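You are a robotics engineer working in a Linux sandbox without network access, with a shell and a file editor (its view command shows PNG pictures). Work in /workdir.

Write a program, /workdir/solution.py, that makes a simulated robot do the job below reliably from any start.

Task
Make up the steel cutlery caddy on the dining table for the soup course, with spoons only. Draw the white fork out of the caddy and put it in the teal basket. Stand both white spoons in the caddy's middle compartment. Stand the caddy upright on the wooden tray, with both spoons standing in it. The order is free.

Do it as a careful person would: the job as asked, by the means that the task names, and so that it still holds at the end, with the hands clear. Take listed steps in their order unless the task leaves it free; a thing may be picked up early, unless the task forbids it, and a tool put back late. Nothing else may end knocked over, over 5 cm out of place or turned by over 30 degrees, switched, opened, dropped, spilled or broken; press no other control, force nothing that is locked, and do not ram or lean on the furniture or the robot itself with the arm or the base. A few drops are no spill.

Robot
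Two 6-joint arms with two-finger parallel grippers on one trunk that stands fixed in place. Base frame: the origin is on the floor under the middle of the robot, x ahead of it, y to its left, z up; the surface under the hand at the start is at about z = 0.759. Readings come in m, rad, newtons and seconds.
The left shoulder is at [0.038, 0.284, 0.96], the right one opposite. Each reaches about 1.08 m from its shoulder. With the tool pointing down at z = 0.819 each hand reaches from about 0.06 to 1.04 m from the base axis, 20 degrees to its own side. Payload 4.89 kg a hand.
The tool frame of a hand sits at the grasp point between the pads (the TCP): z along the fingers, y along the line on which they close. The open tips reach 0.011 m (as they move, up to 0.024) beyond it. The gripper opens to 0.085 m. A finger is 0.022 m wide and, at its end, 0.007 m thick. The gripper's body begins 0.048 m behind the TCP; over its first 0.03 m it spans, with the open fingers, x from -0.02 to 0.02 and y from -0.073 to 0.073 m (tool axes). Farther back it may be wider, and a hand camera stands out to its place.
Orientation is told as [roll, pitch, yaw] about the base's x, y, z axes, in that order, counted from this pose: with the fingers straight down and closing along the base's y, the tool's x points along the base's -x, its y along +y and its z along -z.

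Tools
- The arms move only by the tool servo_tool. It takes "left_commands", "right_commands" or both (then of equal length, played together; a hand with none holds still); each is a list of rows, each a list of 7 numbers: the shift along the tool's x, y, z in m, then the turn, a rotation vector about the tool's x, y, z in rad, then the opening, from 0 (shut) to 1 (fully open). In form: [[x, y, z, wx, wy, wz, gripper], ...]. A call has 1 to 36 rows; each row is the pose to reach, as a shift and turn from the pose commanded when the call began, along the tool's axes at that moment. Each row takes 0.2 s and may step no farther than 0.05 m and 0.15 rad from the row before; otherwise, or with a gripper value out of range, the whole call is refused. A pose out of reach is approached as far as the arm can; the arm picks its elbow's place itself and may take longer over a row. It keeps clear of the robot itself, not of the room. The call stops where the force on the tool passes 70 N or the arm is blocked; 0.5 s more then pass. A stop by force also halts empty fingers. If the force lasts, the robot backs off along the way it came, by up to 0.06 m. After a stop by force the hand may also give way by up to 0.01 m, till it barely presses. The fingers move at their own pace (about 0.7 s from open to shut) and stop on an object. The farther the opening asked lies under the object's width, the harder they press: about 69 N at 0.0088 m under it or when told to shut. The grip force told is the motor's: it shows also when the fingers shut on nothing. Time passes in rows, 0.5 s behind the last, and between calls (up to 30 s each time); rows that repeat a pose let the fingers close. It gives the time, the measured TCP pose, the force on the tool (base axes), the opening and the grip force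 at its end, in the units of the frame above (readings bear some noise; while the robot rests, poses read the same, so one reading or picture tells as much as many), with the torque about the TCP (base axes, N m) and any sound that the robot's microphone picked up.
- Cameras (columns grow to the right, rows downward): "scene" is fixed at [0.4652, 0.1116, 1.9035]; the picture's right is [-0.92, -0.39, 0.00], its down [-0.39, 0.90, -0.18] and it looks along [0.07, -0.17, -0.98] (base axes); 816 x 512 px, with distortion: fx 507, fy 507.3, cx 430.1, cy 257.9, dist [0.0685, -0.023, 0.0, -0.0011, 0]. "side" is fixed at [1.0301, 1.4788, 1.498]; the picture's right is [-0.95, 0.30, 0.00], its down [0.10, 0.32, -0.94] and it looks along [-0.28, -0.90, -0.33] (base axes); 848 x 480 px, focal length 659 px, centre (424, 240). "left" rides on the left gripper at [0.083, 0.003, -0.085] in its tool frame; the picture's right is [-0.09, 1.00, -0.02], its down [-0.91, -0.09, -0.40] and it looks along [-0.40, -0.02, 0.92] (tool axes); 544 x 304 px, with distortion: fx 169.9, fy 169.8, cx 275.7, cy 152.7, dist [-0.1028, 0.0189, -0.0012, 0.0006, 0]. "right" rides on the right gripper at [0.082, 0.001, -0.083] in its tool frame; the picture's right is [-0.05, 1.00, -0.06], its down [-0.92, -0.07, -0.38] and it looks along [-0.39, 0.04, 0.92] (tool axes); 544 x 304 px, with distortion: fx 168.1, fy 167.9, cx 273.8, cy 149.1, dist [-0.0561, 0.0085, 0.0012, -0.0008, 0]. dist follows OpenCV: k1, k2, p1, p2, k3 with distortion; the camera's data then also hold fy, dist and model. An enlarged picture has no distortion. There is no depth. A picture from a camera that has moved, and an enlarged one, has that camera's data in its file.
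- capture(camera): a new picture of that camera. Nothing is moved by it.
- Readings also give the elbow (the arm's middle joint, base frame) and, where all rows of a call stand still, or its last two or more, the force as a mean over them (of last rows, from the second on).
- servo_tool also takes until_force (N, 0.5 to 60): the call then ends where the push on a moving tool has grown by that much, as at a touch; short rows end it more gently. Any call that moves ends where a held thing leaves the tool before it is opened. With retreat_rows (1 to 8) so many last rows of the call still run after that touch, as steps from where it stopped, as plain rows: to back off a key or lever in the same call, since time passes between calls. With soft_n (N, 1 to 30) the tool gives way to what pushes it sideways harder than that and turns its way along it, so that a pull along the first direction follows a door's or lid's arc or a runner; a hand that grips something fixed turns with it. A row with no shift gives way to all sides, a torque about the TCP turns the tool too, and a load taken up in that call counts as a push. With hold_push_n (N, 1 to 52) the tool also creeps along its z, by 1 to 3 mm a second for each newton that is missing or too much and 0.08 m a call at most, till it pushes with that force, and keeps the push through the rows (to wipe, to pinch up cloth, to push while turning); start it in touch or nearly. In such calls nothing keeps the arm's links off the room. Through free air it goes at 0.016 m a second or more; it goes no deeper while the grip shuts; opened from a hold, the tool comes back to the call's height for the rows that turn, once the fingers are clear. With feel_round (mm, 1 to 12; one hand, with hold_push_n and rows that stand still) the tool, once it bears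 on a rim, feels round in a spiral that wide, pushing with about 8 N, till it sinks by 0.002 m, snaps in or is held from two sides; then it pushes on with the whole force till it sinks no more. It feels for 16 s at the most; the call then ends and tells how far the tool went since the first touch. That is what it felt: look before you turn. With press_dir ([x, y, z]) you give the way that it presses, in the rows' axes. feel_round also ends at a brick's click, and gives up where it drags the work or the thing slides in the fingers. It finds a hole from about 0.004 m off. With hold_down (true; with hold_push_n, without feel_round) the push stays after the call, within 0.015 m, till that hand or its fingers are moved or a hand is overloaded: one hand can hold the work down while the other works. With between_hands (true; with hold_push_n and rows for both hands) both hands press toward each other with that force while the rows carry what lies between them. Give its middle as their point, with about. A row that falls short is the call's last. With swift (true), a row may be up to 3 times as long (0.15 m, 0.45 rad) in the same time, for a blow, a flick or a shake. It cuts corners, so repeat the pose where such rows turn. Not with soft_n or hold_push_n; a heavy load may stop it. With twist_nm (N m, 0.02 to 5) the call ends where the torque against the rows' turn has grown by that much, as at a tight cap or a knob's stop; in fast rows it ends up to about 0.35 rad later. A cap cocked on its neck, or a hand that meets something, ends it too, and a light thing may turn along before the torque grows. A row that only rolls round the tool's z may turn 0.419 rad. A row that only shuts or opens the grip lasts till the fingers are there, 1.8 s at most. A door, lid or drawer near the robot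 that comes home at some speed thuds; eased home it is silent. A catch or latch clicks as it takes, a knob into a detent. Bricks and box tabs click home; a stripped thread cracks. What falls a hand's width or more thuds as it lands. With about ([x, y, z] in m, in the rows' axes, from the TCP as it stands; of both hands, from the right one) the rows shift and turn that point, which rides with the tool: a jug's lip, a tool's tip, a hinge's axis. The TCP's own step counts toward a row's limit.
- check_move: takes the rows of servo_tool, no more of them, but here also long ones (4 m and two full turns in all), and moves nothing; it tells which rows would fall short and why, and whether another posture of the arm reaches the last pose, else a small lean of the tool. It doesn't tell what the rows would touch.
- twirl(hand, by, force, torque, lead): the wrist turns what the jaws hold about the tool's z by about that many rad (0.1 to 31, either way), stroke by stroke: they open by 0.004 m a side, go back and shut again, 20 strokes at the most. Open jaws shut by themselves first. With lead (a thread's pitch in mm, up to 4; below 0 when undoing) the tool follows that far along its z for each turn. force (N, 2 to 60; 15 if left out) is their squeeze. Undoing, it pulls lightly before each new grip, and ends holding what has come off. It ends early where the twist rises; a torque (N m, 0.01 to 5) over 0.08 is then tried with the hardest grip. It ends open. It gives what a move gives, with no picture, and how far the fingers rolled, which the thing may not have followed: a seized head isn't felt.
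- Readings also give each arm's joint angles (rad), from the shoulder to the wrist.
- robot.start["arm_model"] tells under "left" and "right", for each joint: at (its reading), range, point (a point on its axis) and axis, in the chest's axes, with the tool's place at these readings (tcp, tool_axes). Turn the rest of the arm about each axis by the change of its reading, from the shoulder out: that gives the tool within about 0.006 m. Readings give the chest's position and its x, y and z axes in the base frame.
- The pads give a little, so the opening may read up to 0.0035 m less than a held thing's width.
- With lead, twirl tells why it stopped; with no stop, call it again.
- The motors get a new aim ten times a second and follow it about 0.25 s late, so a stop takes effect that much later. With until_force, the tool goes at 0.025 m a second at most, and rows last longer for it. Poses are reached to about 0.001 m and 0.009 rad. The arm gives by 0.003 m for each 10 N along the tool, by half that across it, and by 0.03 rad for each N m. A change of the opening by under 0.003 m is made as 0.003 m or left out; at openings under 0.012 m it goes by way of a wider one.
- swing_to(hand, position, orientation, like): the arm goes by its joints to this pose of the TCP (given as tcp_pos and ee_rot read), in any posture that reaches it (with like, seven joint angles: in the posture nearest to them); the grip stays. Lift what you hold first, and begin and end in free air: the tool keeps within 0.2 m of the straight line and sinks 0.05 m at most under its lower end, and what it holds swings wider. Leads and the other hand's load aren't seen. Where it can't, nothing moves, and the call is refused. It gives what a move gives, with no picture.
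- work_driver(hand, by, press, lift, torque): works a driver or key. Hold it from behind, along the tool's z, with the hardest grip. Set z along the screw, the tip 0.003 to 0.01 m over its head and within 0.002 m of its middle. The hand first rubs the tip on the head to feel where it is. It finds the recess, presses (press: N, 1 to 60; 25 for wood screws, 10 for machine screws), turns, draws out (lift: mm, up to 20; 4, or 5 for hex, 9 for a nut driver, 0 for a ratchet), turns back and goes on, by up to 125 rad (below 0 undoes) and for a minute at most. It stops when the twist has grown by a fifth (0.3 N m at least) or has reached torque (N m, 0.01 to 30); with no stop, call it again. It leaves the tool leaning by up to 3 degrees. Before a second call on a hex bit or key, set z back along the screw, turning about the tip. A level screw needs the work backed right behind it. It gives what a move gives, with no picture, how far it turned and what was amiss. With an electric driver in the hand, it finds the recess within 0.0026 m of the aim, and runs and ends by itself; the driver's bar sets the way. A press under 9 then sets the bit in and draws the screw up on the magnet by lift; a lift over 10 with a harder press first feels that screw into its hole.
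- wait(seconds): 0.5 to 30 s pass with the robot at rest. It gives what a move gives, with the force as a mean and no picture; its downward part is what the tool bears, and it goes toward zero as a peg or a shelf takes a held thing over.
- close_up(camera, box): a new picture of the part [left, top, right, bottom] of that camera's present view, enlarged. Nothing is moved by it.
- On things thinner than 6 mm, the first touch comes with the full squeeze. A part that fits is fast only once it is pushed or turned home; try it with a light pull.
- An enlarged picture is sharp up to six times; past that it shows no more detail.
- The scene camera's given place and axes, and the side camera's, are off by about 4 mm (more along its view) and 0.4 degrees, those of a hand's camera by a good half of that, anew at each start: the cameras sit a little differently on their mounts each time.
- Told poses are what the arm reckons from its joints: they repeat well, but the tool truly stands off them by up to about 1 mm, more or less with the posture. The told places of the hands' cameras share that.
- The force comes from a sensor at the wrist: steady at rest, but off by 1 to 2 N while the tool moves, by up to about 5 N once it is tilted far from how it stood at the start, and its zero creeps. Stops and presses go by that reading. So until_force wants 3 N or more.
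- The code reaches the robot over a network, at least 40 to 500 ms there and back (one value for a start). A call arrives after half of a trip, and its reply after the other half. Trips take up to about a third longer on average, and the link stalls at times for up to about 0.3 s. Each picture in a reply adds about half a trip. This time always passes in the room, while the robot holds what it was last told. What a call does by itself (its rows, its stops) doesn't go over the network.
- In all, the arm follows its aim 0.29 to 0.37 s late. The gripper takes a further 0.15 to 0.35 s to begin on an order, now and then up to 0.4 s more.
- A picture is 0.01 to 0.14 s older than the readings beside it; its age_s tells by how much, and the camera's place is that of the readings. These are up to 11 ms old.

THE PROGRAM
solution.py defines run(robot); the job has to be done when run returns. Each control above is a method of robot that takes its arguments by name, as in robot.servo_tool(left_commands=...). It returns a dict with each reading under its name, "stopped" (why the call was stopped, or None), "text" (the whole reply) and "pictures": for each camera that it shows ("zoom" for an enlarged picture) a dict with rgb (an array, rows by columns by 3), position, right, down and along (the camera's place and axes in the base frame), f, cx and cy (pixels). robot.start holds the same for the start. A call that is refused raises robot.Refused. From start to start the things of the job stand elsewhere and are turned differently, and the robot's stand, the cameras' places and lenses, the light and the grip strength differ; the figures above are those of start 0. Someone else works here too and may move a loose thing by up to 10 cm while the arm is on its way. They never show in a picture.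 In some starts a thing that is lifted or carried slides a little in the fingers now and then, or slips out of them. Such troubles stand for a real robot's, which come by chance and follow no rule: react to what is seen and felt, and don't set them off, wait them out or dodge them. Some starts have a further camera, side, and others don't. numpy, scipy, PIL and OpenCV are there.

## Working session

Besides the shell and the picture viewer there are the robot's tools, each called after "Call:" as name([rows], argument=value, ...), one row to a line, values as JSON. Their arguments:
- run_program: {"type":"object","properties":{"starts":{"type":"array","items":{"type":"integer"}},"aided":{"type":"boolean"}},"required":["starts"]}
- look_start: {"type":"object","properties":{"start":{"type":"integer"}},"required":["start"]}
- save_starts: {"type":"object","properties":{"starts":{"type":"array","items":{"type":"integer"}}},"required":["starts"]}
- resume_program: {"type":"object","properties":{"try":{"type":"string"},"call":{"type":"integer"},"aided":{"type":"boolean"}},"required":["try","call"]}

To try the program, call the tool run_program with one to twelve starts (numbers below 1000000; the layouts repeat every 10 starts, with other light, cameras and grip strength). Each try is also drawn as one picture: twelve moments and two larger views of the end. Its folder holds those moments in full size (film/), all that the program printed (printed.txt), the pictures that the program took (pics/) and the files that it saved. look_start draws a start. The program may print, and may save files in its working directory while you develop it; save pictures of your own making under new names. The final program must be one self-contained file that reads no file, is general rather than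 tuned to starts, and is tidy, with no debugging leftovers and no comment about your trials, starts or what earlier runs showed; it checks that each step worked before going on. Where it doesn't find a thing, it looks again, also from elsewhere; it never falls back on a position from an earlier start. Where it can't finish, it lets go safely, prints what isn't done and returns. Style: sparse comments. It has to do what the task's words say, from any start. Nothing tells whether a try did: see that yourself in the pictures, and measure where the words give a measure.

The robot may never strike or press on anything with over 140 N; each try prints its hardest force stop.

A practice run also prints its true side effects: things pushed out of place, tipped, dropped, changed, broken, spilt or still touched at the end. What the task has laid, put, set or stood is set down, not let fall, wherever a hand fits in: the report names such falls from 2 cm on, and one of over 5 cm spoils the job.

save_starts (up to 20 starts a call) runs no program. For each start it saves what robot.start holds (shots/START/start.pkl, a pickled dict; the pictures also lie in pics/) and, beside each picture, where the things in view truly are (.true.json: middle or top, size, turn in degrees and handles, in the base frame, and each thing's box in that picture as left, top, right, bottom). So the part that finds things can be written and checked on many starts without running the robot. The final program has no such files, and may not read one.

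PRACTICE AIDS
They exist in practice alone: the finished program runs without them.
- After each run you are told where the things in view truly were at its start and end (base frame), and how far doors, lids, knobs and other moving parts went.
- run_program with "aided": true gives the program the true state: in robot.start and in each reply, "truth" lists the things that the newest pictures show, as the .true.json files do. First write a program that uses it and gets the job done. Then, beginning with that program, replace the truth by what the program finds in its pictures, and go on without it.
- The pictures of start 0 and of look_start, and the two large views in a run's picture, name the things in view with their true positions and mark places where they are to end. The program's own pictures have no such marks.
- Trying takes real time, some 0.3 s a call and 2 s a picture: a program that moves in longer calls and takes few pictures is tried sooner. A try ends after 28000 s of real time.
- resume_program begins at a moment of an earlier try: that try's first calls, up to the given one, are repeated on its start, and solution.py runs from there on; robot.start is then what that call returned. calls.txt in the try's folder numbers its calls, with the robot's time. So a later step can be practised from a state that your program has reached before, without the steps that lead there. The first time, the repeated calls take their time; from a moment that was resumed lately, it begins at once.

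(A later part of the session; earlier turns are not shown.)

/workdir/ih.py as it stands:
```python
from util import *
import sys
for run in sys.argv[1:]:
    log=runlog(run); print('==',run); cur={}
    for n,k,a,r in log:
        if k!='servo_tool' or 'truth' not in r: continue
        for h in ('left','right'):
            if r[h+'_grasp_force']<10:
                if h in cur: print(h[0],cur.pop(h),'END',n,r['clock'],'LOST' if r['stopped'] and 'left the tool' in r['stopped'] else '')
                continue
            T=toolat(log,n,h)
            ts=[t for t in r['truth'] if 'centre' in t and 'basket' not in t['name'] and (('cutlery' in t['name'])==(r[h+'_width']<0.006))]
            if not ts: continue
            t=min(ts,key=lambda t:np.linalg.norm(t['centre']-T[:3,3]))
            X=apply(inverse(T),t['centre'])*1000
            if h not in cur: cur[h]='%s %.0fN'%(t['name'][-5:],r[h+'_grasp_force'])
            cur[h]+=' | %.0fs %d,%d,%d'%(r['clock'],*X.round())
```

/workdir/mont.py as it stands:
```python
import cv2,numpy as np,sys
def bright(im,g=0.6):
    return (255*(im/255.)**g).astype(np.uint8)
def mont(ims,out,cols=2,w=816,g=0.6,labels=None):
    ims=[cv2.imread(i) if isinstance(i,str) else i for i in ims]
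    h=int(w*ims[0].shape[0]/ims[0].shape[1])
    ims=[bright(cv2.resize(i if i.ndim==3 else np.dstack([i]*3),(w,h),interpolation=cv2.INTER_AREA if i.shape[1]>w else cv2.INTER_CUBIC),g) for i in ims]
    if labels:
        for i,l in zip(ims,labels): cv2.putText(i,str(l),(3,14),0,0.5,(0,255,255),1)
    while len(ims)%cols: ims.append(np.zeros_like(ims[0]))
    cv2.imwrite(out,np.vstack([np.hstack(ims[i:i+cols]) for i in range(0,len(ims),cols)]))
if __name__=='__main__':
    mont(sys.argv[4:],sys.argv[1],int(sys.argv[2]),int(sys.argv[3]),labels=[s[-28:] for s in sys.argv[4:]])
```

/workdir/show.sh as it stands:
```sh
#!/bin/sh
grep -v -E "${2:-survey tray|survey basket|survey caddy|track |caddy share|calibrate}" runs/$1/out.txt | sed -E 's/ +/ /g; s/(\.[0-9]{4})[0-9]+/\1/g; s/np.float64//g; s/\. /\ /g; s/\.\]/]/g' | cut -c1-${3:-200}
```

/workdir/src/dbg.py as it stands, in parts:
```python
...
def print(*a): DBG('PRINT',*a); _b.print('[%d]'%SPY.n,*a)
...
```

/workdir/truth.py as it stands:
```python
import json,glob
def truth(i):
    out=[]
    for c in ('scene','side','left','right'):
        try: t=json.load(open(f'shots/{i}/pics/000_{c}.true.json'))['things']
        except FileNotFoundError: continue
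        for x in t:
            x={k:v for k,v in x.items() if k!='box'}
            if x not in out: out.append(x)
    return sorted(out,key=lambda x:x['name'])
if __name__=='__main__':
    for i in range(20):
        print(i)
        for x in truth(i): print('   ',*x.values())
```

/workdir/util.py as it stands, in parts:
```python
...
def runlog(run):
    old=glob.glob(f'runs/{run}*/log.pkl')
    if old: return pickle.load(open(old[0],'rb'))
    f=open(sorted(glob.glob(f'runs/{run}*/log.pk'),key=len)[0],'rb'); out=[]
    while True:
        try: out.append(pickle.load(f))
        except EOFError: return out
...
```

Call:
run_program(starts=[30,31,32,33,34,35,36,37,38,39], aided=true)

```text
start 30: the program ran to its end; ended at 538 s after 245 calls; force stops 0; side effects: plastic fork was let fall 4 cm into its place; picture: runs/015_start30/film.png
truly, at the start (base frame, m): plastic fork middle [0.586, -0.031, 0.847], turned -11.0 degrees; slotted basket middle [0.442, -0.295, 0.817], turned 130.0 degrees; plastic spoon middle [0.293, -0.051, 0.765], turned -99.0 degrees; plastic spoon middle [0.419, 0.171, 0.765], turned -139.0 degrees; cutlery caddy middle [0.596, 0.03, 0.822], turned -116.0 degrees; tray top [0.861, 0.034, 0.768], turned 89.0 degrees
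truly, at the end (base frame, m): plastic fork middle [0.445, -0.296, 0.769], turned -50.0 degrees; slotted basket middle [0.44, -0.291, 0.817], turned 130.0 degrees; plastic spoon middle [0.863, 0.034, 0.842], turned 31.0 degrees; middle caddy compartment top [0.862, 0.033, 0.777], turned -92.0 degrees; plastic spoon middle [0.873, 0.026, 0.849], turned -90.0 degrees; cutlery caddy middle [0.862, 0.033, 0.83], turned -92.0 degrees; tray top [0.861, 0.034, 0.768], turned 89.0 degrees
solution.py:1699: RuntimeWarning: invalid value encountered in arccos
  ln=lambda T:np.degrees(np.arccos(-T[2,2]))
[245] Done.

start 31: the program ran to its end; ended at 594 s after 291 calls; force stops 0; side effects: plastic fork was let fall 4 cm into its place; picture: runs/015_start31/film.png
truly, at the start (base frame, m): plastic fork middle [0.849, -0.08, 0.848], turned -43.0 degrees; slotted basket middle [0.925, -0.307, 0.817], turned -144.0 degrees; plastic spoon middle [0.522, -0.045, 0.765], turned 142.0 degrees; middle caddy compartment top [0.874, -0.023, 0.769], turned -134.0 degrees; plastic spoon middle [0.701, 0.097, 0.765], turned 136.0 degrees; cutlery caddy middle [0.874, -0.023, 0.822], turned -134.0 degrees; tray top [1.022, 0.229, 0.769], turned -51.0 degrees
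truly, at the end (base frame, m): plastic fork middle [0.912, -0.315, 0.767], turned 36.0 degrees; slotted basket middle [0.923, -0.307, 0.817], turned -144.0 degrees; plastic spoon middle [1.027, 0.234, 0.851], turned 30.0 degrees; middle caddy compartment top [1.022, 0.229, 0.779], turned -141.0 degrees; plastic spoon middle [1.041, 0.217, 0.851], turned 34.0 degrees; cutlery caddy middle [1.022, 0.229, 0.832], turned -141.0 degrees; tray top [1.022, 0.229, 0.769], turned -51.0 degrees
[31] Looking again: the fork has slipped out of the fingers.
[77] No fork is found that a hand can take now.
[291] Done.

start 32: the program ran to its end; ended at 456 s after 224 calls; force stops 0; side effects: none; picture: runs/015_start32/film.png
truly, at the start (base frame, m): plastic fork middle [0.81, -0.191, 0.851], turned 70.0 degrees; slotted basket middle [0.331, -0.214, 0.82], turned 85.0 degrees; plastic spoon middle [0.551, -0.154, 0.768], turned 89.0 degrees; middle caddy compartment top [0.748, -0.19, 0.772], turned -21.0 degrees; plastic spoon middle [0.495, 0.061, 0.768], turned -133.0 degrees; cutlery caddy middle [0.748, -0.19, 0.825], turned -21.0 degrees; tray top [1.022, -0.074, 0.771], turned -90.0 degrees
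truly, at the end (base frame, m): plastic fork middle [0.33, -0.217, 0.772], turned 85.0 degrees; slotted basket middle [0.33, -0.219, 0.82], turned 85.0 degrees; plastic spoon middle [0.991, -0.129, 0.857], turned -90.0 degrees; middle caddy compartment top [0.973, -0.106, 0.78], turned 90.0 degrees; plastic spoon middle [0.97, -0.098, 0.852], turned 91.0 degrees; cutlery caddy middle [0.973, -0.106, 0.833], turned 90.0 degrees; tray top [1.022, -0.074, 0.771], turned -90.0 degrees
[122] Looking again: the spoon has slipped out of the fingers.
[209] Looking again: the caddy is not standing where it was just seen.
[224] Done.

start 33: the program ran to its end; ended at 709 s after 379 calls; force stops 0; side effects: none; picture: runs/015_start33/film.png
truly, at the start (base frame, m): plastic fork middle [0.675, 0.169, 0.843], turned -98.0 degrees; slotted basket middle [0.488, -0.309, 0.813], turned 148.0 degrees; plastic spoon middle [0.564, -0.16, 0.761], turned 169.0 degrees; plastic spoon middle [0.423, 0.044, 0.761], turned -115.0 degrees; cutlery caddy middle [0.736, 0.177, 0.818], turned 170.0 degrees; tray top [0.971, -0.19, 0.764], turned 171.0 degrees
truly, at the end (base frame, m): plastic fork middle [0.484, -0.307, 0.766], turned -32.0 degrees; slotted basket middle [0.488, -0.309, 0.813], turned 148.0 degrees; plastic spoon middle [0.981, -0.193, 0.846], turned -12.0 degrees; middle caddy compartment top [0.974, -0.187, 0.774], turned 172.0 degrees; plastic spoon middle [0.985, -0.166, 0.846], turned -8.0 degrees; cutlery caddy middle [0.974, -0.187, 0.827], turned 172.0 degrees; tray top [0.971, -0.19, 0.764], turned 171.0 degrees
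[30] Looking again: the fork has slipped out of the fingers.
[152] Looking again: the left arm did not get through: stopped in row 14 (left hand): the held thing left the tool; the commanded pose is now the measured one.
[186] Looking again: the fingers met something on their way to the spoon.
[356] Looking again: the caddy is not standing where it was just seen.
[379] Done.

start 34: the program ran to its end; ended at 371 s after 172 calls; force stops 0; side effects: none; picture: runs/015_start34/film.png
truly, at the start (base frame, m): plastic fork middle [0.709, -0.155, 0.851], turned 18.0 degrees; slotted basket middle [0.528, -0.293, 0.82], turned 104.0 degrees; plastic spoon middle [0.473, 0.044, 0.769], turned -81.0 degrees; middle caddy compartment top [0.671, -0.106, 0.772], turned -72.0 degrees; plastic spoon middle [0.333, 0.13, 0.769], turned 60.0 degrees; cutlery caddy middle [0.671, -0.106, 0.825], turned -72.0 degrees; tray top [0.939, -0.056, 0.772], turned -73.0 degrees
truly, at the end (base frame, m): plastic fork middle [0.532, -0.305, 0.773], turned -75.0 degrees; slotted basket middle [0.528, -0.293, 0.82], turned 104.0 degrees; plastic spoon middle [0.924, -0.105, 0.853], turned -79.0 degrees; middle caddy compartment top [0.905, -0.103, 0.781], turned -73.0 degrees; plastic spoon middle [0.903, -0.096, 0.853], turned 105.0 degrees; cutlery caddy middle [0.905, -0.103, 0.834], turned -73.0 degrees; tray top [0.939, -0.056, 0.772], turned -73.0 degrees
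[33] Looking again: the fork has slipped out of the fingers.
[172] Done.

start 35: the program ran to its end; ended at 304 s after 172 calls; force stops 0; side effects: plastic fork was let fall 3 cm into its place; picture: runs/015_start35/film.png
truly, at the start (base frame, m): plastic fork middle [0.635, -0.277, 0.844], turned -53.0 degrees; slotted basket middle [0.559, -0.426, 0.813], turned 15.0 degrees; plastic spoon middle [0.658, 0.089, 0.761], turned -48.0 degrees; middle caddy compartment top [0.669, -0.225, 0.765], turned -143.0 degrees; plastic spoon middle [0.382, 0.142, 0.761], turned 69.0 degrees; cutlery caddy middle [0.669, -0.225, 0.818], turned -143.0 degrees; tray top [1.02, -0.283, 0.764], turned 84.0 degrees
truly, at the end (base frame, m): plastic fork middle [0.551, -0.428, 0.765], turned 16.0 degrees; slotted basket middle [0.559, -0.426, 0.813], turned 15.0 degrees; plastic spoon middle [1.035, -0.277, 0.851], turned 17.0 degrees; middle caddy compartment top [1.016, -0.284, 0.773], turned -156.0 degrees; plastic spoon middle [1.014, -0.262, 0.845], turned 31.0 degrees; cutlery caddy middle [1.016, -0.284, 0.826], turned -156.0 degrees; tray top [1.02, -0.283, 0.764], turned 84.0 degrees
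[172] Done.

start 36: the program ran to its end; ended at 351 s after 171 calls; force stops 0; side effects: plastic fork was let fall 3 cm into its place; picture: runs/015_start36/film.png
truly, at the start (base frame, m): plastic fork middle [0.733, -0.066, 0.855], turned 118.0 degrees; slotted basket middle [0.427, -0.164, 0.825], turned 80.0 degrees; plastic spoon middle [0.756, 0.093, 0.773], turned -149.0 degrees; middle caddy compartment top [0.692, -0.103, 0.777], turned 22.0 degrees; plastic spoon middle [0.495, 0.227, 0.773], turned 65.0 degrees; cutlery caddy middle [0.692, -0.103, 0.83], turned 22.0 degrees; tray top [1.029, 0.056, 0.777], turned -87.0 degrees
truly, at the end (base frame, m): plastic fork middle [0.427, -0.16, 0.778], turned 81.0 degrees; slotted basket middle [0.427, -0.164, 0.825], turned 80.0 degrees; plastic spoon middle [1.03, 0.112, 0.858], turned 130.0 degrees; middle caddy compartment top [1.019, 0.096, 0.787], turned -58.0 degrees; plastic spoon middle [1.025, 0.091, 0.858], turned -56.0 degrees; cutlery caddy middle [1.019, 0.096, 0.84], turned -58.0 degrees; tray top [1.029, 0.056, 0.777], turned -87.0 degrees
[171] Done.

start 37: the program ran to its end; ended at 440 s after 222 calls; force stops 0; side effects: none; picture: runs/015_start37/film.png
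truly, at the start (base frame, m): plastic fork middle [0.676, 0.077, 0.853], turned 85.0 degrees; slotted basket middle [0.468, -0.148, 0.822], turned 40.0 degrees; plastic spoon middle [0.567, 0.251, 0.77], turned -92.0 degrees; middle caddy compartment top [0.616, 0.062, 0.774], turned -5.0 degrees; plastic spoon middle [0.332, 0.205, 0.77], turned -86.0 degrees; cutlery caddy middle [0.616, 0.062, 0.827], turned -5.0 degrees; tray top [0.898, 0.152, 0.774], turned 100.0 degrees
truly, at the end (base frame, m): plastic fork middle [0.462, -0.152, 0.775], turned 40.0 degrees; slotted basket middle [0.468, -0.148, 0.822], turned 40.0 degrees; plastic spoon middle [0.934, 0.17, 0.861], turned 61.0 degrees; middle caddy compartment top [0.904, 0.157, 0.783], turned 70.0 degrees; plastic spoon middle [0.904, 0.164, 0.855], turned 81.0 degrees; cutlery caddy middle [0.904, 0.157, 0.836], turned 70.0 degrees; tray top [0.898, 0.152, 0.774], turned 100.0 degrees
[64] Looking again: the spoon has been moved.
[97] Looking again: the spoon has slipped out of the fingers.
[222] Done.

start 38: the program ran to its end; ended at 540 s after 257 calls; force stops 0; side effects: none; picture: runs/015_start38/film.png
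truly, at the start (base frame, m): plastic fork middle [0.559, -0.409, 0.855], turned -81.0 degrees; slotted basket middle [0.346, -0.232, 0.824], turned -132.0 degrees; plastic spoon middle [0.542, 0.011, 0.772], turned 14.0 degrees; middle caddy compartment top [0.613, -0.38, 0.776], turned -172.0 degrees; plastic spoon middle [0.339, -0.021, 0.772], turned -112.0 degrees; cutlery caddy middle [0.613, -0.38, 0.829], turned -172.0 degrees; tray top [0.907, -0.264, 0.775], turned 87.0 degrees
truly, at the end (base frame, m): plastic fork middle [0.908, -0.207, 0.854], turned 152.0 degrees; slotted basket middle [0.346, -0.234, 0.824], turned -132.0 degrees; plastic spoon middle [0.908, -0.261, 0.859], turned 85.0 degrees; middle caddy compartment top [0.907, -0.262, 0.785], turned 87.0 degrees; plastic spoon middle [0.911, -0.253, 0.857], turned 78.0 degrees; cutlery caddy middle [0.907, -0.262, 0.838], turned 87.0 degrees; tray top [0.907, -0.264, 0.775], turned 87.0 degrees
[30] Looking again: the fork has slipped out of the fingers.
[43] No fork is found that a hand can take now.
[74] Looking again: the spoon has slipped out of the fingers.
[242] No fork is found that a hand can take now.
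[257] Not done: the fork is not in the basket.

start 39: the program ran to its end; ended at 416 s after 202 calls; force stops 0; side effects: none; picture: runs/015_start39/film.png
truly, at the start (base frame, m): plastic fork middle [0.823, -0.188, 0.839], turned -47.0 degrees; slotted basket middle [0.637, -0.21, 0.808], turned -51.0 degrees; plastic spoon middle [0.407, 0.061, 0.756], turned -125.0 degrees; middle caddy compartment top [0.852, -0.133, 0.76], turned -138.0 degrees; plastic spoon middle [0.488, -0.047, 0.756], turned -34.0 degrees; cutlery caddy middle [0.852, -0.133, 0.813], turned -138.0 degrees; tray top [0.81, 0.302, 0.76], turned 8.0 degrees
truly, at the end (base frame, m): plastic fork middle [0.644, -0.221, 0.761], turned -51.0 degrees; slotted basket middle [0.637, -0.21, 0.808], turned -51.0 degrees; plastic spoon middle [0.815, 0.292, 0.841], turned 0.0 degrees; middle caddy compartment top [0.807, 0.298, 0.769], turned -171.0 degrees; plastic spoon middle [0.811, 0.319, 0.841], turned 18.0 degrees; cutlery caddy middle [0.807, 0.298, 0.822], turned -171.0 degrees; tray top [0.81, 0.302, 0.76], turned 8.0 degrees
[33] Looking again: the fork has slipped out of the fingers.
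[202] Done.
```

```bash
cd /workdir && ./show.sh 015_start30 "" 210; python3 ih.py $(ls runs | grep ^015)
```

```text
[17 26s] contents [707, 511, 694] ['0.12', '0.00', '0.00', '0.28', '0.00', '0.00'] 0.6710
[17 26s] standing head[-53 -39 128] foot[-68 14 10] fork m0.67 [ 0.607 -0.036 0.886] tilt 64 up 0.42 err head[-4 -1 -3] foot[-4 -1 3] true tilt 67
[20 40s] plan 4.13 right pad [91 0 15] tilt 42 open 0.018 lean 24 -> 17 slack 0.88 0.33 spot [74 -0 4] yaw 180 elev 25 face 1
[23 45s] recheck fork m0.68 [ 0.608 -0.036 0.886] tilt 64 up 0.43 err head[-3 -1 -3] foot[-3 -0 4] true tilt 67
[26 51s] recheck fork m0.71 [ 0.608 -0.036 0.888] tilt 65 up 0.42 err head[-2 -1 -3] foot[-2 -0 3] true tilt 67
[27 58s] at grasp False [-0.1582 -0.2228 -0.1999] [0.5 0.8 0.5]
[28 60s] gripped 0.0092 43.9 0.0095 [-0.2582 -0.1228 -0.2999] [0.35 0.74 0.28]
[33 66s] in hand fork m0.70 [ 0.47 -0.327 1.019] tilt 61 up 0.47 err head[ 2 -1 -5] foot[3 0 8] true tilt 67
[35 78s] servo_tool stopped in row 21 (right hand): the force on the tool changed by as much as was asked; the commanded pose now lies on the row's line, as far along as the tool got
[35 78s] lowered True 0.0082 [ 0.1 -0.8 0.1]
[40 84s] in hand fork m0.77 [ 0.47 -0.327 0.955] tilt 23 up 0.92 err head[ 3 -1 -6] foot[ 3 -0 6] true tilt 28
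[41 92s] servo_tool stopped in row 30 (right hand): the force on the tool changed by as much as was asked; the commanded pose now lies on the row's line, as far along as the tool got
[41 92s] lowered True 0.0072 [ 0.5 -0.9 -0.4]
[42 92s] gone? 0.84 basket [ 0.439 -0.29 0.759] 130 err [-1.4 0.6 -0.3] -0.1deg
[43 95s] released 0.0143 0.014
[63 131s] in basket [(0.89)]
[63 131s] guesses [([0.42, 0.17], (0.91)), ([0.29, -0.05], (0.87))]
[66 139s] examined spoon m0.88 [0.38 0.138 0.768] tilt -0 up 1.00 err head[-1 -1 -1] foot[-1 -1 -0] true tilt 0
[69 143s] examined spoon m0.84 [0.38 0.138 0.768] tilt -0 up 1.00 err head[-1 -1 -1] foot[-1 -1 -1] true tilt 0
[72 152s] plan 2.18 left pad [82 0 13] tilt 48 open 0.022 lean 48 -> 27 slack 0.25 0.97 spot [-4 0 15] yaw 180 elev 75 face 1
[75 163s] recheck spoon m0.88 [0.381 0.138 0.768] tilt -0 up 1.00 err head[-1 -0 -1] foot[-1 0 -0] true tilt 0
[77 171s] recheck spoon m0.80 [0.38 0.138 0.769] tilt -1 up 1.00 err head[-0 -0 -1] foot[-0 0 1] true tilt 0
[79 178s] servo_tool stopped in row 7 (left hand): the force on the tool changed by as much as was asked; the commanded pose now lies on the row's line, as far along as the tool got
[79 178s] at grasp True [-1.5257 -1.4244 -0.0091] [ 1.2 -0.2 0.1]
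[81 182s] gripped 0.0095 43.4 0.0092 [-1.5257 -1.7244 0.6909] [ 0.76 -0.46 0.61]
[86 189s] in hand spoon m0.76 [0.583 0.003 1.028] tilt 73 up 0.29 err head[ 2 -0 -1] foot[1 0 5] true tilt 76
[87 198s] lowered False 0.0004 [-1 -0.5 0.5]
[88 198s] gone? 0.82 caddy [0.596 0.028 0.757] 64 err [ 0.2 -1.8 -2.1] 0.3deg
[89 201s] released 0.0136 0.014
[105 230s] contents [1261, 810, 440] ['0.07', '0.35', '0.00'] 0.8042
[105 230s] contents [28, 40, 90] ['0.00', '0.00', '0.00'] None
[105 230s] standing head[-28 1 127] foot[28 -0 10] spoon m0.80 [0.582 0.004 0.885] tilt 61 up 0.49 err head[-2 0 -1] foot[-2 -1 0] true tilt 61
[105 230s] guesses [([0.29, -0.05], (0.87)), ([0.86, -0.57], (0.62))]
[108 242s] examined spoon m0.89 [ 0.285 -0.101 0.768] tilt 0 up 1.00 err head[-0 0 -1] foot[-0 -2 -1] true tilt 0
[111 246s] examined spoon m0.90 [ 0.285 -0.102 0.769] tilt -0 up 1.00 err head[-0 0 -1] foot[-0 -2 -0] true tilt 0
[112 246s] check_move left hand would fall short: row 8, 9 (row 8: the arm would meet the other arm; short by 0.165 m and 0.0 rad; another posture of the arm reaches the last pose)
[113 246s] check_move left hand would fall short: row 18 (row 18: the arm would meet the other arm; short by 0.165 m and 0.0 rad; no clear posture reaches the last pose from here; it does with the tool turned b
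[114 246s] check_move left hand would fall short: row 8, 9 (row 8: the arm would meet the other arm; short by 0.169 m and 0.0 rad; another posture of the arm reaches the last pose)
[115 246s] check_move left hand would fall short: row 18 (row 18: the arm would meet the other arm; short by 0.169 m and 0.0 rad; no clear posture reaches the last pose from here; it does with the tool turned b
[116 246s] check_move left hand would fall short: row 8, 9 (row 8: the arm would meet the other arm; short by 0.191 m and 0.017 rad; another posture of the arm reaches the last pose)
[117 246s] check_move left hand would fall short: row 18 (row 18: the arm would meet the other arm; short by 0.191 m and 0.017 rad; no clear posture reaches the last pose from here; it does with the tool turned
[118 246s] check_move left hand would fall short: row 8, 9 (row 8: the arm would meet the other arm; short by 0.192 m and 0.035 rad; another posture of the arm reaches the last pose)
[119 246s] check_move left hand would fall short: row 18 (row 18: the arm would meet the other arm; short by 0.192 m and 0.035 rad; no clear posture reaches the last pose from here; it does with the tool turned
[120 246s] check_move left hand would fall short: row 8, 9 (row 8: the arm would meet the other arm; short by 0.127 m and 0.0 rad; another posture of the arm reaches the last pose)
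[121 246s] check_move left hand would fall short: row 17 (row 17: the arm would meet the other arm; short by 0.127 m and 0.0 rad; no clear posture reaches the last pose from here; it does with the tool turned b
[122 246s] check_move left hand would fall short: row 8, 9 (row 8: the arm would meet the other arm; short by 0.121 m and 0.0 rad; another posture of the arm reaches the last pose)
[123 246s] check_move left hand would fall short: row 17 (row 17: the arm would meet the other arm; short by 0.121 m and 0.0 rad; no clear posture reaches the last pose from here; it does with the tool turned b
[124 246s] check_move left hand would fall short: row 8 (row 8: the arm would meet the other arm; short by 0.071 m and 0.0 rad; another posture of the arm reaches the last pose)
[125 246s] check_move left hand would fall short: row 17 (row 17: the arm would meet the other arm; short by 0.071 m and 0.0 rad; no clear posture reaches the last pose from here; it does with the tool turned b
[126 246s] check_move left hand would fall short: row 8, 9 (row 8: the arm would meet the other arm; short by 0.126 m and 0.0 rad; another posture of the arm reaches the last pose)
[127 246s] check_move left hand would fall short: row 17 (row 17: the arm would meet the other arm; short by 0.126 m and 0.0 rad; no clear posture reaches the last pose from here; it does with the tool turned b
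[128 246s] check_move left hand would fall short: row 8 (row 8: the arm would meet the other arm; short by 0.074 m and 0.0 rad; another posture of the arm reaches the last pose)
[129 246s] check_move left hand would fall short: row 17 (row 17: the arm would meet the other arm; short by 0.074 m and 0.0 rad; no clear posture reaches the last pose from here; it does with the tool turned b
[130 246s] check_move left hand would fall short: row 8, 9 (row 8: the arm would meet the other arm; short by 0.171 m and 0.0 rad; another posture of the arm reaches the last pose)
[131 246s] check_move left hand would fall short: row 17 (row 17: the arm would meet the other arm; short by 0.171 m and 0.0 rad; no clear posture reaches the last pose from here; it does with the tool turned b
[132 246s] plan 17.27 left pad [127 0 11] tilt 30 open 0.048 lean 30 -> 45 slack 0.99 0.53 spot [ 4 -18 15] yaw 0 elev 75 face 1
[133 246s] plan 15.20 left pad [84 0 7] tilt -0 open 0.024 lean 0 -> 0 slack 0.54 0.58 spot [328 -87 758] yaw 52 elev 0 face 1
[137 272s] recheck spoon m0.85 [ 0.285 -0.101 0.769] tilt -0 up 1.00 err head[-1 0 -1] foot[-1 -1 -0] true tilt 0
[139 280s] recheck spoon m0.88 [ 0.285 -0.101 0.769] tilt -0 up 1.00 err head[-1 0 -0] foot[-1 -1 0] true tilt 0
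[141 287s] servo_tool stopped in row 8 (left hand): the force on the tool changed by as much as was asked; the commanded pose now lies on the row's line, as far along as the tool got
[141 287s] at grasp True [-0.6066 0.0078 0.0882] [-0.4 -0.8 1.1]
[143 291s] gripped 0.0092 28.0 0.0092 [-0.7066 0.0078 1.0882] [-0.28 -0.74 0.65]
[147 299s] in hand spoon m0.88 [0.409 0.015 0.799] tilt 0 up 1.00 err head[-1 1 -1] foot[-1 -0 2] true tilt 1
[148 303s] servo_tool stopped in row 9 (left hand): the force on the tool changed by as much as was asked; the commanded pose now lies on the row's line, as far along as the tool got
[148 303s] lowered True 0.0017 [-0.5 -0.9 1.4]
[149 306s] released 0.0139 0.014
[164 332s] contents [1250, 781, 440] ['0.08', '0.36', '0.00'] 0.8190
[164 332s] contents [24, 40, 86] ['0.00', '0.00', '0.00'] None
[164 332s] standing head[-28 1 127] foot[28 -2 10] spoon m0.82 [0.582 0.004 0.885] tilt 60 up 0.49 err head[-2 0 -1] foot[-2 1 0] true tilt 61
[164 332s] guesses [([0.38, -0.02], (0.95)), ([0.86, -0.57], (0.62))]
[167 344s] examined spoon m0.90 [0.41 0.016 0.769] tilt 0 up 1.00 err head[-1 0 -1] foot[-1 -1 -1] true tilt 0
[170 348s] examined spoon m0.92 [0.409 0.016 0.77 ] tilt -0 up 1.00 err head[-1 1 1] foot[-1 -1 1] true tilt 0
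[171 348s] plan 4.22 left pad [81 0 13] tilt 54 open 0.022 lean 54 -> 21 slack 0.55 0.93 spot [ 4 18 20] yaw 0 elev 75 face 1
[174 357s] recheck spoon m0.88 [0.41 0.016 0.77 ] tilt -0 up 1.00 err head[-0 1 1] foot[-0 -0 1] true tilt 0
[176 366s] recheck spoon m0.87 [0.41 0.016 0.77 ] tilt -0 up 1.00 err head[-0 1 1] foot[-0 -0 2] true tilt 0
[178 373s] servo_tool stopped in row 7 (left hand): the force on the tool changed by as much as was asked; the commanded pose now lies on the row's line, as far along as the tool got
[178 373s] at grasp True [ 1.0829 1.8541 -1.4268] [-2.4 -1.8 2.4]
[180 377s] gripped 0.0095 29.8 0.0092 [ 0.9829 1.8541 -1.2268] [-2.39 -1.55 2.01]
[185 384s] in hand spoon m0.80 [0.592 0.063 1.026] tilt 74 up 0.27 err head[0 0 1] foot[-0 1 3] true tilt 75
[186 392s] servo_tool stopped in row 26 (left hand): the force on the tool changed by as much as was asked; the commanded pose now lies on the row's line, as far along as the tool got
[186 392s] lowered True 0.0117 [-0.3 -0.7 1.4]
[191 397s] in hand spoon m0.81 [0.59 0.058 1.03 ] tilt 76 up 0.24 err head[2 1 0] foot[2 1 7] true tilt 79
[192 406s] lowered False 0.0001 [ 0.3 -0.9 0.6]
[193 406s] gone? 0.77 caddy [0.596 0.03 0.758] 64 err [ 0.4 -0 -1.5] 0.2deg
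[194 409s] released 0.0139 0.014
[209 434s] contents [2475, 2000, 2044] ['0.06', '0.43', '0.14'] 0.7496
[209 434s] contents [1228, 787, 477] ['0.07', '0.32', '0.00'] 0.8101
[209 434s] standing head[ 16 -25 116] foot[-24 39 10] spoon m0.75 [0.626 0.033 0.873] tilt 50 up 0.64 err head[-2 -0 -1] foot[-2 -0 0] true tilt 51
[209 434s] standing head[-28 -13 127] foot[28 -9 10] spoon m0.81 [ 0.595 -0.002 0.885] tilt 60 up 0.49 err head[-2 0 -1] foot[-2 -2 -0] true tilt 61
[210 434s] plan 2.14 left pad [ 0 43 100] tilt -0 open 0.018 lean 0 -> nan slack 0.88 0.47 spot [0 0 9] yaw 0 elev 0 face 1
[216 465s] at grasp False [0.2124 0.2445 0.0899] [-0.7 -0.4 0.9]
[217 468s] gripped 0.0041 54.6 0.004 [0.2124 0.2445 0.0899] [-0.67 -0.68 0.94]
[222 475s] in hand 0.84 strayed 0.0053 tilt 2.3 caddy [0.869 0.034 0.827] 89 err [ 3.7 0.9 -3.4] -0.4deg
[224 484s] servo_tool stopped in row 9 (left hand): the force on the tool changed by as much as was asked; the commanded pose now lies on the row's line, as far along as the tool got
[224 484s] lowered True -0.0018 [-0.2 -0.9 -0.5]
[225 484s] gone? 0.87 tray [0.861 0.033 0.76 ] 89 err [-0 -1.5 1.2] -0.3deg
[226 487s] released 0.0139 0.014
[243 521s] contents [2480, 2010, 2197] ['0.07', '0.46', '0.14'] 0.7557
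[243 521s] contents [1211, 537, 636] ['0.07', '0.33', '0.00'] 0.8206
[243 521s] standing head[ 16 -25 117] foot[-24 38 10] spoon m0.76 [0.887 0.049 0.883] tilt 51 up 0.62 err head[-2 0 -1] foot[-2 -0 -2] true tilt 51
[243 521s] standing head[-28 -12 127] foot[27 -9 10] spoon m0.82 [0.874 0.005 0.893] tilt 61 up 0.49 err head[-2 1 -1] foot[-2 -1 -1] true tilt 61
[245 538s] END [('plastic fork', 0), ('plastic spoon', 51), ('plastic spoon', 61)] cpu 71
[245 538s] PRINT Done.
== 015_start30
r  fork 44N | 60s 0,0,28 | 63s 0,0,28 | 66s 0,0,28 | 73s 0,1,29 | 78s 1,0,28 | 82s 0,0,28 | 84s 1,0,28 | 92s 1,0,27 END 43 95.3 
l spoon 43N | 182s -2,0,26 | 187s -2,0,26 | 189s -3,1,27 | 198s -3,0,26 END 89 201.0 
l spoon 28N | 291s 4,0,19 | 293s 4,0,19 | 299s 4,0,19 | 303s 4,0,19 END 149 305.7 
l spoon 30N | 377s -3,-1,25 | 382s -3,0,25 | 384s -3,0,25 | 392s -3,0,25 | 396s -3,0,25 | 397s -4,0,25 | 406s -4,-1,26 END 194 408.7 
l caddy 55N | 468s -1,44,53 | 471s 0,44,53 | 475s -1,43,52 | 481s -1,43,52 | 484s -1,44,52 END 226 486.7 
== 015_start31
r spoon 10N | 201s -2,0,27 END 113 205.0 
r spoon 11N | 216s -2,0,27 END 119 218.3 
r spoon 12N | 296s 2,0,30 | 300s 3,-1,30 | 304s 1,0,28 | 310s 2,1,28 END 163 312.8 
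l caddy 18N | 383s -26,43,48 | 386s -26,43,47 | 390s -28,42,51 | 395s -28,43,51 | 397s -28,42,51 END 202 399.1 
r  fork 12N | 523s 9,0,16 | 526s 7,1,22 | 530s 7,0,22 | 538s 7,1,21 END 269 540.5 
== 015_start32
r  fork 19N | 50s 1,0,29 | 53s -2,0,26 | 57s -2,0,27 | 63s -3,0,27 | 68s -2,-1,26 | 71s -2,0,26 | 73s -2,0,26 | 81s -2,0,26 END 44 83.3 
l spoon 19N | 155s -3,0,27 | 159s -3,0,27 | 164s -5,0,24 | 171s -5,0,23 END 88 173.7 
r spoon 20N | 241s -4,0,26 END 122 243.3 LOST
r spoon 18N | 313s -4,0,26 | 317s -3,0,26 | 320s -3,0,26 | 328s -3,0,26 END 162 330.1 
r caddy 22N | 381s 0,29,50 | 384s 0,29,50 | 391s 0,29,50 | 395s 0,28,49 | 398s 0,28,50 END 194 400.2 
== 015_start33
l  fork 64N | 51s -1,0,28 | 54s -1,0,28 END 30 57.7 LOST
l  fork 64N | 131s 5,0,24 | 135s 5,0,25 | 139s 1,0,23 | 147s 2,0,24 END 75 149.8 
r spoon 57N | 224s -15,1,19 | 226s -16,0,18 | 230s -16,0,18 | 233s -15,0,18 END 118 235.1 
l spoon 65N | 301s -2,1,27 END 152 304.4 LOST
r spoon 62N | 452s -2,0,26 | 456s -3,0,26 | 461s -2,1,26 | 469s -2,0,26 END 228 471.9 
l spoon 58N | 541s 3,0,30 | 545s 3,0,30 | 549s 2,1,29 | 557s 2,0,29 END 268 559.4 
r caddy 82N | 611s 14,43,51 | 614s 14,43,51 | 620s 13,43,51 | 625s 13,43,51 | 627s 14,43,51 END 301 629.9 
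== 015_start34
r  fork 67N | 51s -1,-1,30 | 54s -1,-1,30 | 58s -4,1,27 | 64s -4,1,27 END 33 66.7 LOST
r spoon 65N | 134s -1,0,26 | 138s -2,-1,26 | 142s -3,0,25 | 149s -2,0,25 | 152s -2,0,24 | 154s -2,0,25 | 162s -2,0,25 END 81 164.8 
l spoon 58N | 239s 2,0,31 | 243s 1,1,31 | 246s 2,0,31 | 253s 0,0,28 END 123 255.8 
r caddy 84N | 311s 0,-43,53 | 314s -1,-43,53 | 318s -1,-43,53 | 323s 0,-43,53 | 325s -1,-43,53 END 155 327.8 
== 015_start35
r  fork 24N | 39s -1,1,29 | 42s -1,0,30 | 45s -1,0,30 | 51s -1,0,29 | 56s -1,0,29 END 36 57.9 
r spoon 44N | 120s -2,0,26 | 124s -2,0,26 | 128s -2,0,26 | 135s -2,0,26 END 81 136.7 
r spoon 39N | 198s 4,-1,30 | 201s 3,0,30 | 205s 4,0,30 | 211s 4,0,30 END 123 213.5 
r caddy 56N | 253s -28,-43,46 | 256s -28,-43,47 | 260s -28,-42,47 | 264s -28,-43,47 | 266s -28,-43,47 END 154 268.5 
== 015_start36
r  fork 22N | 50s 40,0,43 | 53s 40,0,43 | 56s 40,0,43 | 62s 39,0,43 | 67s 40,0,42 END 36 69.9 
l spoon 32N | 135s -4,0,24 | 139s -4,0,25 | 142s -4,0,26 | 150s -5,0,26 END 79 152.4 
l spoon 32N | 222s -3,-1,27 | 226s -2,0,25 | 228s -2,0,25 | 236s -2,0,25 END 120 238.1 
l caddy 42N | 293s 26,43,47 | 296s 25,43,47 | 302s 27,44,47 | 307s 27,44,46 | 309s 26,44,46 END 154 312.2 
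== 015_start37
l  fork 29N | 46s -1,0,31 | 49s -1,0,31 | 52s -3,0,30 | 58s -3,0,30 | 64s -3,1,29 END 35 66.2 
l spoon 28N | 180s -2,-1,27 END 97 183.5 LOST
l spoon 28N | 241s -2,0,27 | 245s -2,0,26 | 249s -4,0,25 | 257s -4,0,24 END 135 259.6 
l spoon 26N | 321s 3,0,30 | 326s 3,0,29 | 329s 3,1,30 | 337s 3,0,30 END 174 339.6 
l caddy 36N | 385s -1,-43,54 | 388s -1,-43,54 | 393s -1,-42,54 | 398s 0,-42,54 | 400s -1,-43,54 END 205 402.6 
== 015_start38
l  fork 18N | 44s -1,1,31 END 30 46.6 LOST
r spoon 17N | 121s -1,-1,26 END 74 124.4 LOST
r spoon 18N | 175s 1,1,26 | 180s -1,1,24 | 183s -2,0,24 | 190s -2,1,24 END 110 191.8 
r spoon 14N | 194s 10,0,30 | 195s 10,1,30 END 113 196.8 
l spoon 18N | 279s -41,0,19 | 281s -41,-1,20 | 286s -42,0,19 | 292s -41,-1,20 | 297s -42,-1,19 END 155 298.4 
r spoon 18N | 371s 5,-1,39 | 375s 3,-1,35 | 380s 2,0,35 | 386s 2,1,36 | 392s 2,1,35 END 196 394.7 
r caddy 20N | 444s -2,43,53 | 447s -2,42,53 | 453s -1,44,53 | 457s -2,43,52 | 459s -1,43,52 END 227 461.6 
== 015_start39
r  fork 69N | 46s -3,0,30 | 50s -2,0,30 | 52s -2,0,30 END 33 56.1 LOST
r spoon 45N | 112s -3,0,28 | 116s -2,1,28 | 120s -4,0,25 | 124s -4,-1,25 | 132s -5,-1,25 END 73 134.2 
l spoon 40N | 201s 4,0,19 | 203s 3,0,19 | 209s 3,-1,19 | 213s 3,0,19 END 111 214.8 
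r spoon 42N | 289s -6,0,25 | 294s -6,1,22 | 299s -7,0,22 | 307s -7,-1,22 END 152 309.4 
l caddy 86N | 362s 0,-30,50 | 365s 0,-29,50 | 371s 0,-29,50 | 375s 0,-29,50 | 378s 0,-29,50 END 185 380.2 
```

```bash
cd /workdir && for r in $(ls runs | grep ^015); do echo "== $r"; grep -E "plan .*elev [78]|END" runs/$r/out.txt | sed -E 's/ +/ /g; s/\. / /g; s/slack.*spot/spot/; s/plastic //g' ; python3 - <<EOF
from util import *
last=None;out=[]
for n,k,a,r in runlog('$r'):
    if k!='servo_tool' or 'truth' not in r: continue
    c=[t for t in r['truth'] if t['name']=='cutlery caddy']
    if not c: continue
    s=[t['tilt'] for t in r['truth'] if t['name']=='plastic spoon' and np.linalg.norm(np.array(t['centre'])-c[0]['centre'])<0.06]
    h='H' if max(r['left_grasp_force'],r['right_grasp_force'])>5 else ''
    if (s,h)!=last and s: out.append('%d%s:%s'%(n,h,'/'.join(map(str,s))))
    last=s,h
print(' '.join(out))
EOF
done
```

```text
== 015_start30
[72 152s] plan 2.18 left pad [82 0 13.] tilt 48 open 0.022 lean 48 -> 27 spot [-4 0 15.] yaw 180 elev 75 face 1
[132 246s] plan 17.27 left pad [127 0 11.] tilt 30 open 0.048 lean 30 -> 45 spot [ 4 -18 15.] yaw 0 elev 75 face 1
[171 348s] plan 4.22 left pad [81 0 13.] tilt 54 open 0.022 lean 54 -> 21 spot [ 4 18 20.] yaw 0 elev 75 face 1
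[245 538s] END [('fork', 0), ('spoon', 51), ('spoon', 61)] cpu 71
87H:77 89:63 90:61 143H:61 149:61 180H:61 186H:76/61 188H:61 192H:81/61 194:63/61 195:51/61 217H:51/61 223H:49/61 224H:50/61 226:51/61
== 015_start31
[102 166s] plan 2.30 right pad [82 0 13.] tilt 48 open 0.022 lean 48 -> 27 spot [ 4 0 15.] yaw 0 elev 75 face 1
[146 266s] plan 6.45 right pad [88 0 13.] tilt 42 open 0.023 lean 42 -> 39 spot [ 4 -18 20.] yaw 0 elev 81 face 1
[291 594s] END [('fork', 175), ('spoon', 67), ('spoon', 67)] cpu 107
117H:76 119:64 120:61 155H:61 161H:65/82 163:67/73 193H:67/73 195H:68/67 199H:67/66 200H:67/67 202:67/67 261H:67/67 269:67/67
== 015_start32
[71 128s] plan 2.40 left pad [82 0 13.] tilt 48 open 0.022 lean 48 -> 27 spot [-4 0 15.] yaw 180 elev 75 face 1
[110 210s] plan 4.19 right pad [81 0 13.] tilt 54 open 0.022 lean 54 -> 21 spot [ 4 18 20.] yaw 0 elev 75 face 1
[144 280s] plan 4.18 right pad [81 0 13.] tilt 54 open 0.022 lean 54 -> 21 spot [ 4 18 20.] yaw 0 elev 75 face 1
[224 456s] END [('fork', 0), ('spoon', 74), ('spoon', 61)] cpu 63
86H:75 88:62 89:61 120H:61 122:61 154H:61 160H:77/61 162:74/61 185H:74/61 188H:74/60 191H:74/61 194:74/61
== 015_start33
[140 269s] plan 2.20 left pad [82 0 13.] tilt 48 open 0.022 lean 48 -> 27 spot [-4 0 15.] yaw 180 elev 75 face 1
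[181 360s] plan 2.20 left pad [82 0 13.] tilt 48 open 0.022 lean 48 -> 27 spot [-4 0 15.] yaw 180 elev 75 face 1
[211 426s] plan 2.29 right pad [82 0 13.] tilt 48 open 0.022 lean 48 -> 27 spot [-4 0 15.] yaw 180 elev 75 face 1
[250 510s] plan 6.18 left pad [88 0 13.] tilt 42 open 0.023 lean 42 -> 39 spot [ -4 -18 20.] yaw 180 elev 81 face 1
[379 709s] END [('fork', 0), ('spoon', 61), ('spoon', 63)] cpu 82
226H:79 228:62 229:61 260H:61 266H:61/83 268:61/64 292H:61/63 294H:61/64 295H:61/63 298H:60/63 299H:61/63 301:61/63
== 015_start34
[58 104s] plan 2.26 right pad [82 0 13.] tilt 48 open 0.022 lean 48 -> 27 spot [ 4 0 15.] yaw 0 elev 75 face 1
[106 212s] plan 4.84 left pad [87 0 13.] tilt 48 open 0.023 lean 48 -> 27 spot [ -4 -18 20.] yaw 180 elev 75 face 1
[172 370s] END [('fork', 0), ('spoon', 61), ('spoon', 61)] cpu 56
73H:75 79H:75 81:62 82:61 115H:61 121H:76/61 123:69/61 124:61/61 146H:61/61 155:61/61
== 015_start35
[65 98s] plan 2.29 right pad [82 0 13.] tilt 48 open 0.022 lean 48 -> 27 spot [ 4 0 15.] yaw 0 elev 75 face 1
[107 177s] plan 5.24 right pad [88 0 13.] tilt 42 open 0.023 lean 42 -> 39 spot [ 4 18 20.] yaw 0 elev 81 face 1
[172 304s] END [('fork', 0), ('spoon', 70), ('spoon', 62)] cpu 48
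79H:79 81:74 115H:74 121H:74/82 123:70/62 145H:70/62 154:70/62
== 015_start36
[63 114s] plan 2.10 left pad [81 0 13.] tilt 54 open 0.022 lean 54 -> 21 spot [ 4 0 15.] yaw 0 elev 75 face 1
[103 194s] plan 4.66 left pad [81 0 13.] tilt 54 open 0.022 lean 54 -> 21 spot [-4 18 20.] yaw 180 elev 75 face 1
[171 350s] END [('fork', 0), ('spoon', 61), ('spoon', 61)] cpu 52
77H:78 79:64 80:61 112H:61 118H:79/61 120:64/61 121:61/61 145H:61/61 154:61/61
== 015_start37
[60 103s] plan 4.73 left pad [89 0 11.] tilt 24 open 0.023 lean 24 -> 51 spot [-4 0 20.] yaw 180 elev 75 face 1
[86 152s] plan 2.25 left pad [82 0 13.] tilt 48 open 0.022 lean 48 -> 27 spot [-4 0 15.] yaw 180 elev 75 face 1
[118 212s] plan 2.28 left pad [82 0 13.] tilt 48 open 0.022 lean 48 -> 27 spot [-4 0 15.] yaw 180 elev 75 face 1
[157 294s] plan 5.89 left pad [88 0 13.] tilt 42 open 0.023 lean 42 -> 39 spot [-4 18 20.] yaw 180 elev 81 face 1
[222 439s] END [('fork', 0), ('spoon', 74), ('spoon', 61)] cpu 64
133H:78 135:61 166H:61 172H:86/61 174:74/61 196H:74/61 205:74/61
== 015_start38
[63 96s] plan 2.53 right pad [83 0 13.] tilt 42 open 0.022 lean 42 -> 33 spot [ 4 0 15.] yaw 0 elev 75 face 1
[94 153s] plan 4.53 right pad [83 0 12.] tilt 30 open 0.022 lean 30 -> 45 spot [-4 0 20.] yaw 180 elev 75 face 1
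[136 243s] plan 17.88 right pad [134 0 1.] tilt 37 open 0.048 lean 36 -> 39 spot [31 -0 15.] yaw 180 elev 76 face -1
[177 343s] plan 3.90 right pad [97 0 -2.] tilt 55 open 0.023 lean 54 -> 21 spot [31 -0 20.] yaw 180 elev 76 face -1
[257 540s] END [('fork', 53), ('spoon', 107), ('spoon', 63)] cpu 145
108H:73 110:66 111H:67 113:67 114:61 148H:61 155:61 187H:61 194H:101/61 196:108/63 218H:108/63 221H:107/63 224H:108/62 225H:107/63 227:107/63
== 015_start39
[56 87s] plan 2.67 right pad [82 0 13.] tilt 48 open 0.022 lean 48 -> 27 spot [ 4 0 15.] yaw 0 elev 75 face 1
[134 256s] plan 6.97 right pad [79 0 13.] tilt 60 open 0.022 lean 60 -> 21 spot [ 4 18 20.] yaw 0 elev 81 face 1
[202 416s] END [('fork', 0), ('spoon', 61), ('spoon', 61)] cpu 60
71H:77 73:61 105H:61 111:61 144H:61 150H:61/80 152:61/66 153:61/61 176H:61/61 182H:60/60 183H:61/61 185:61/61
```

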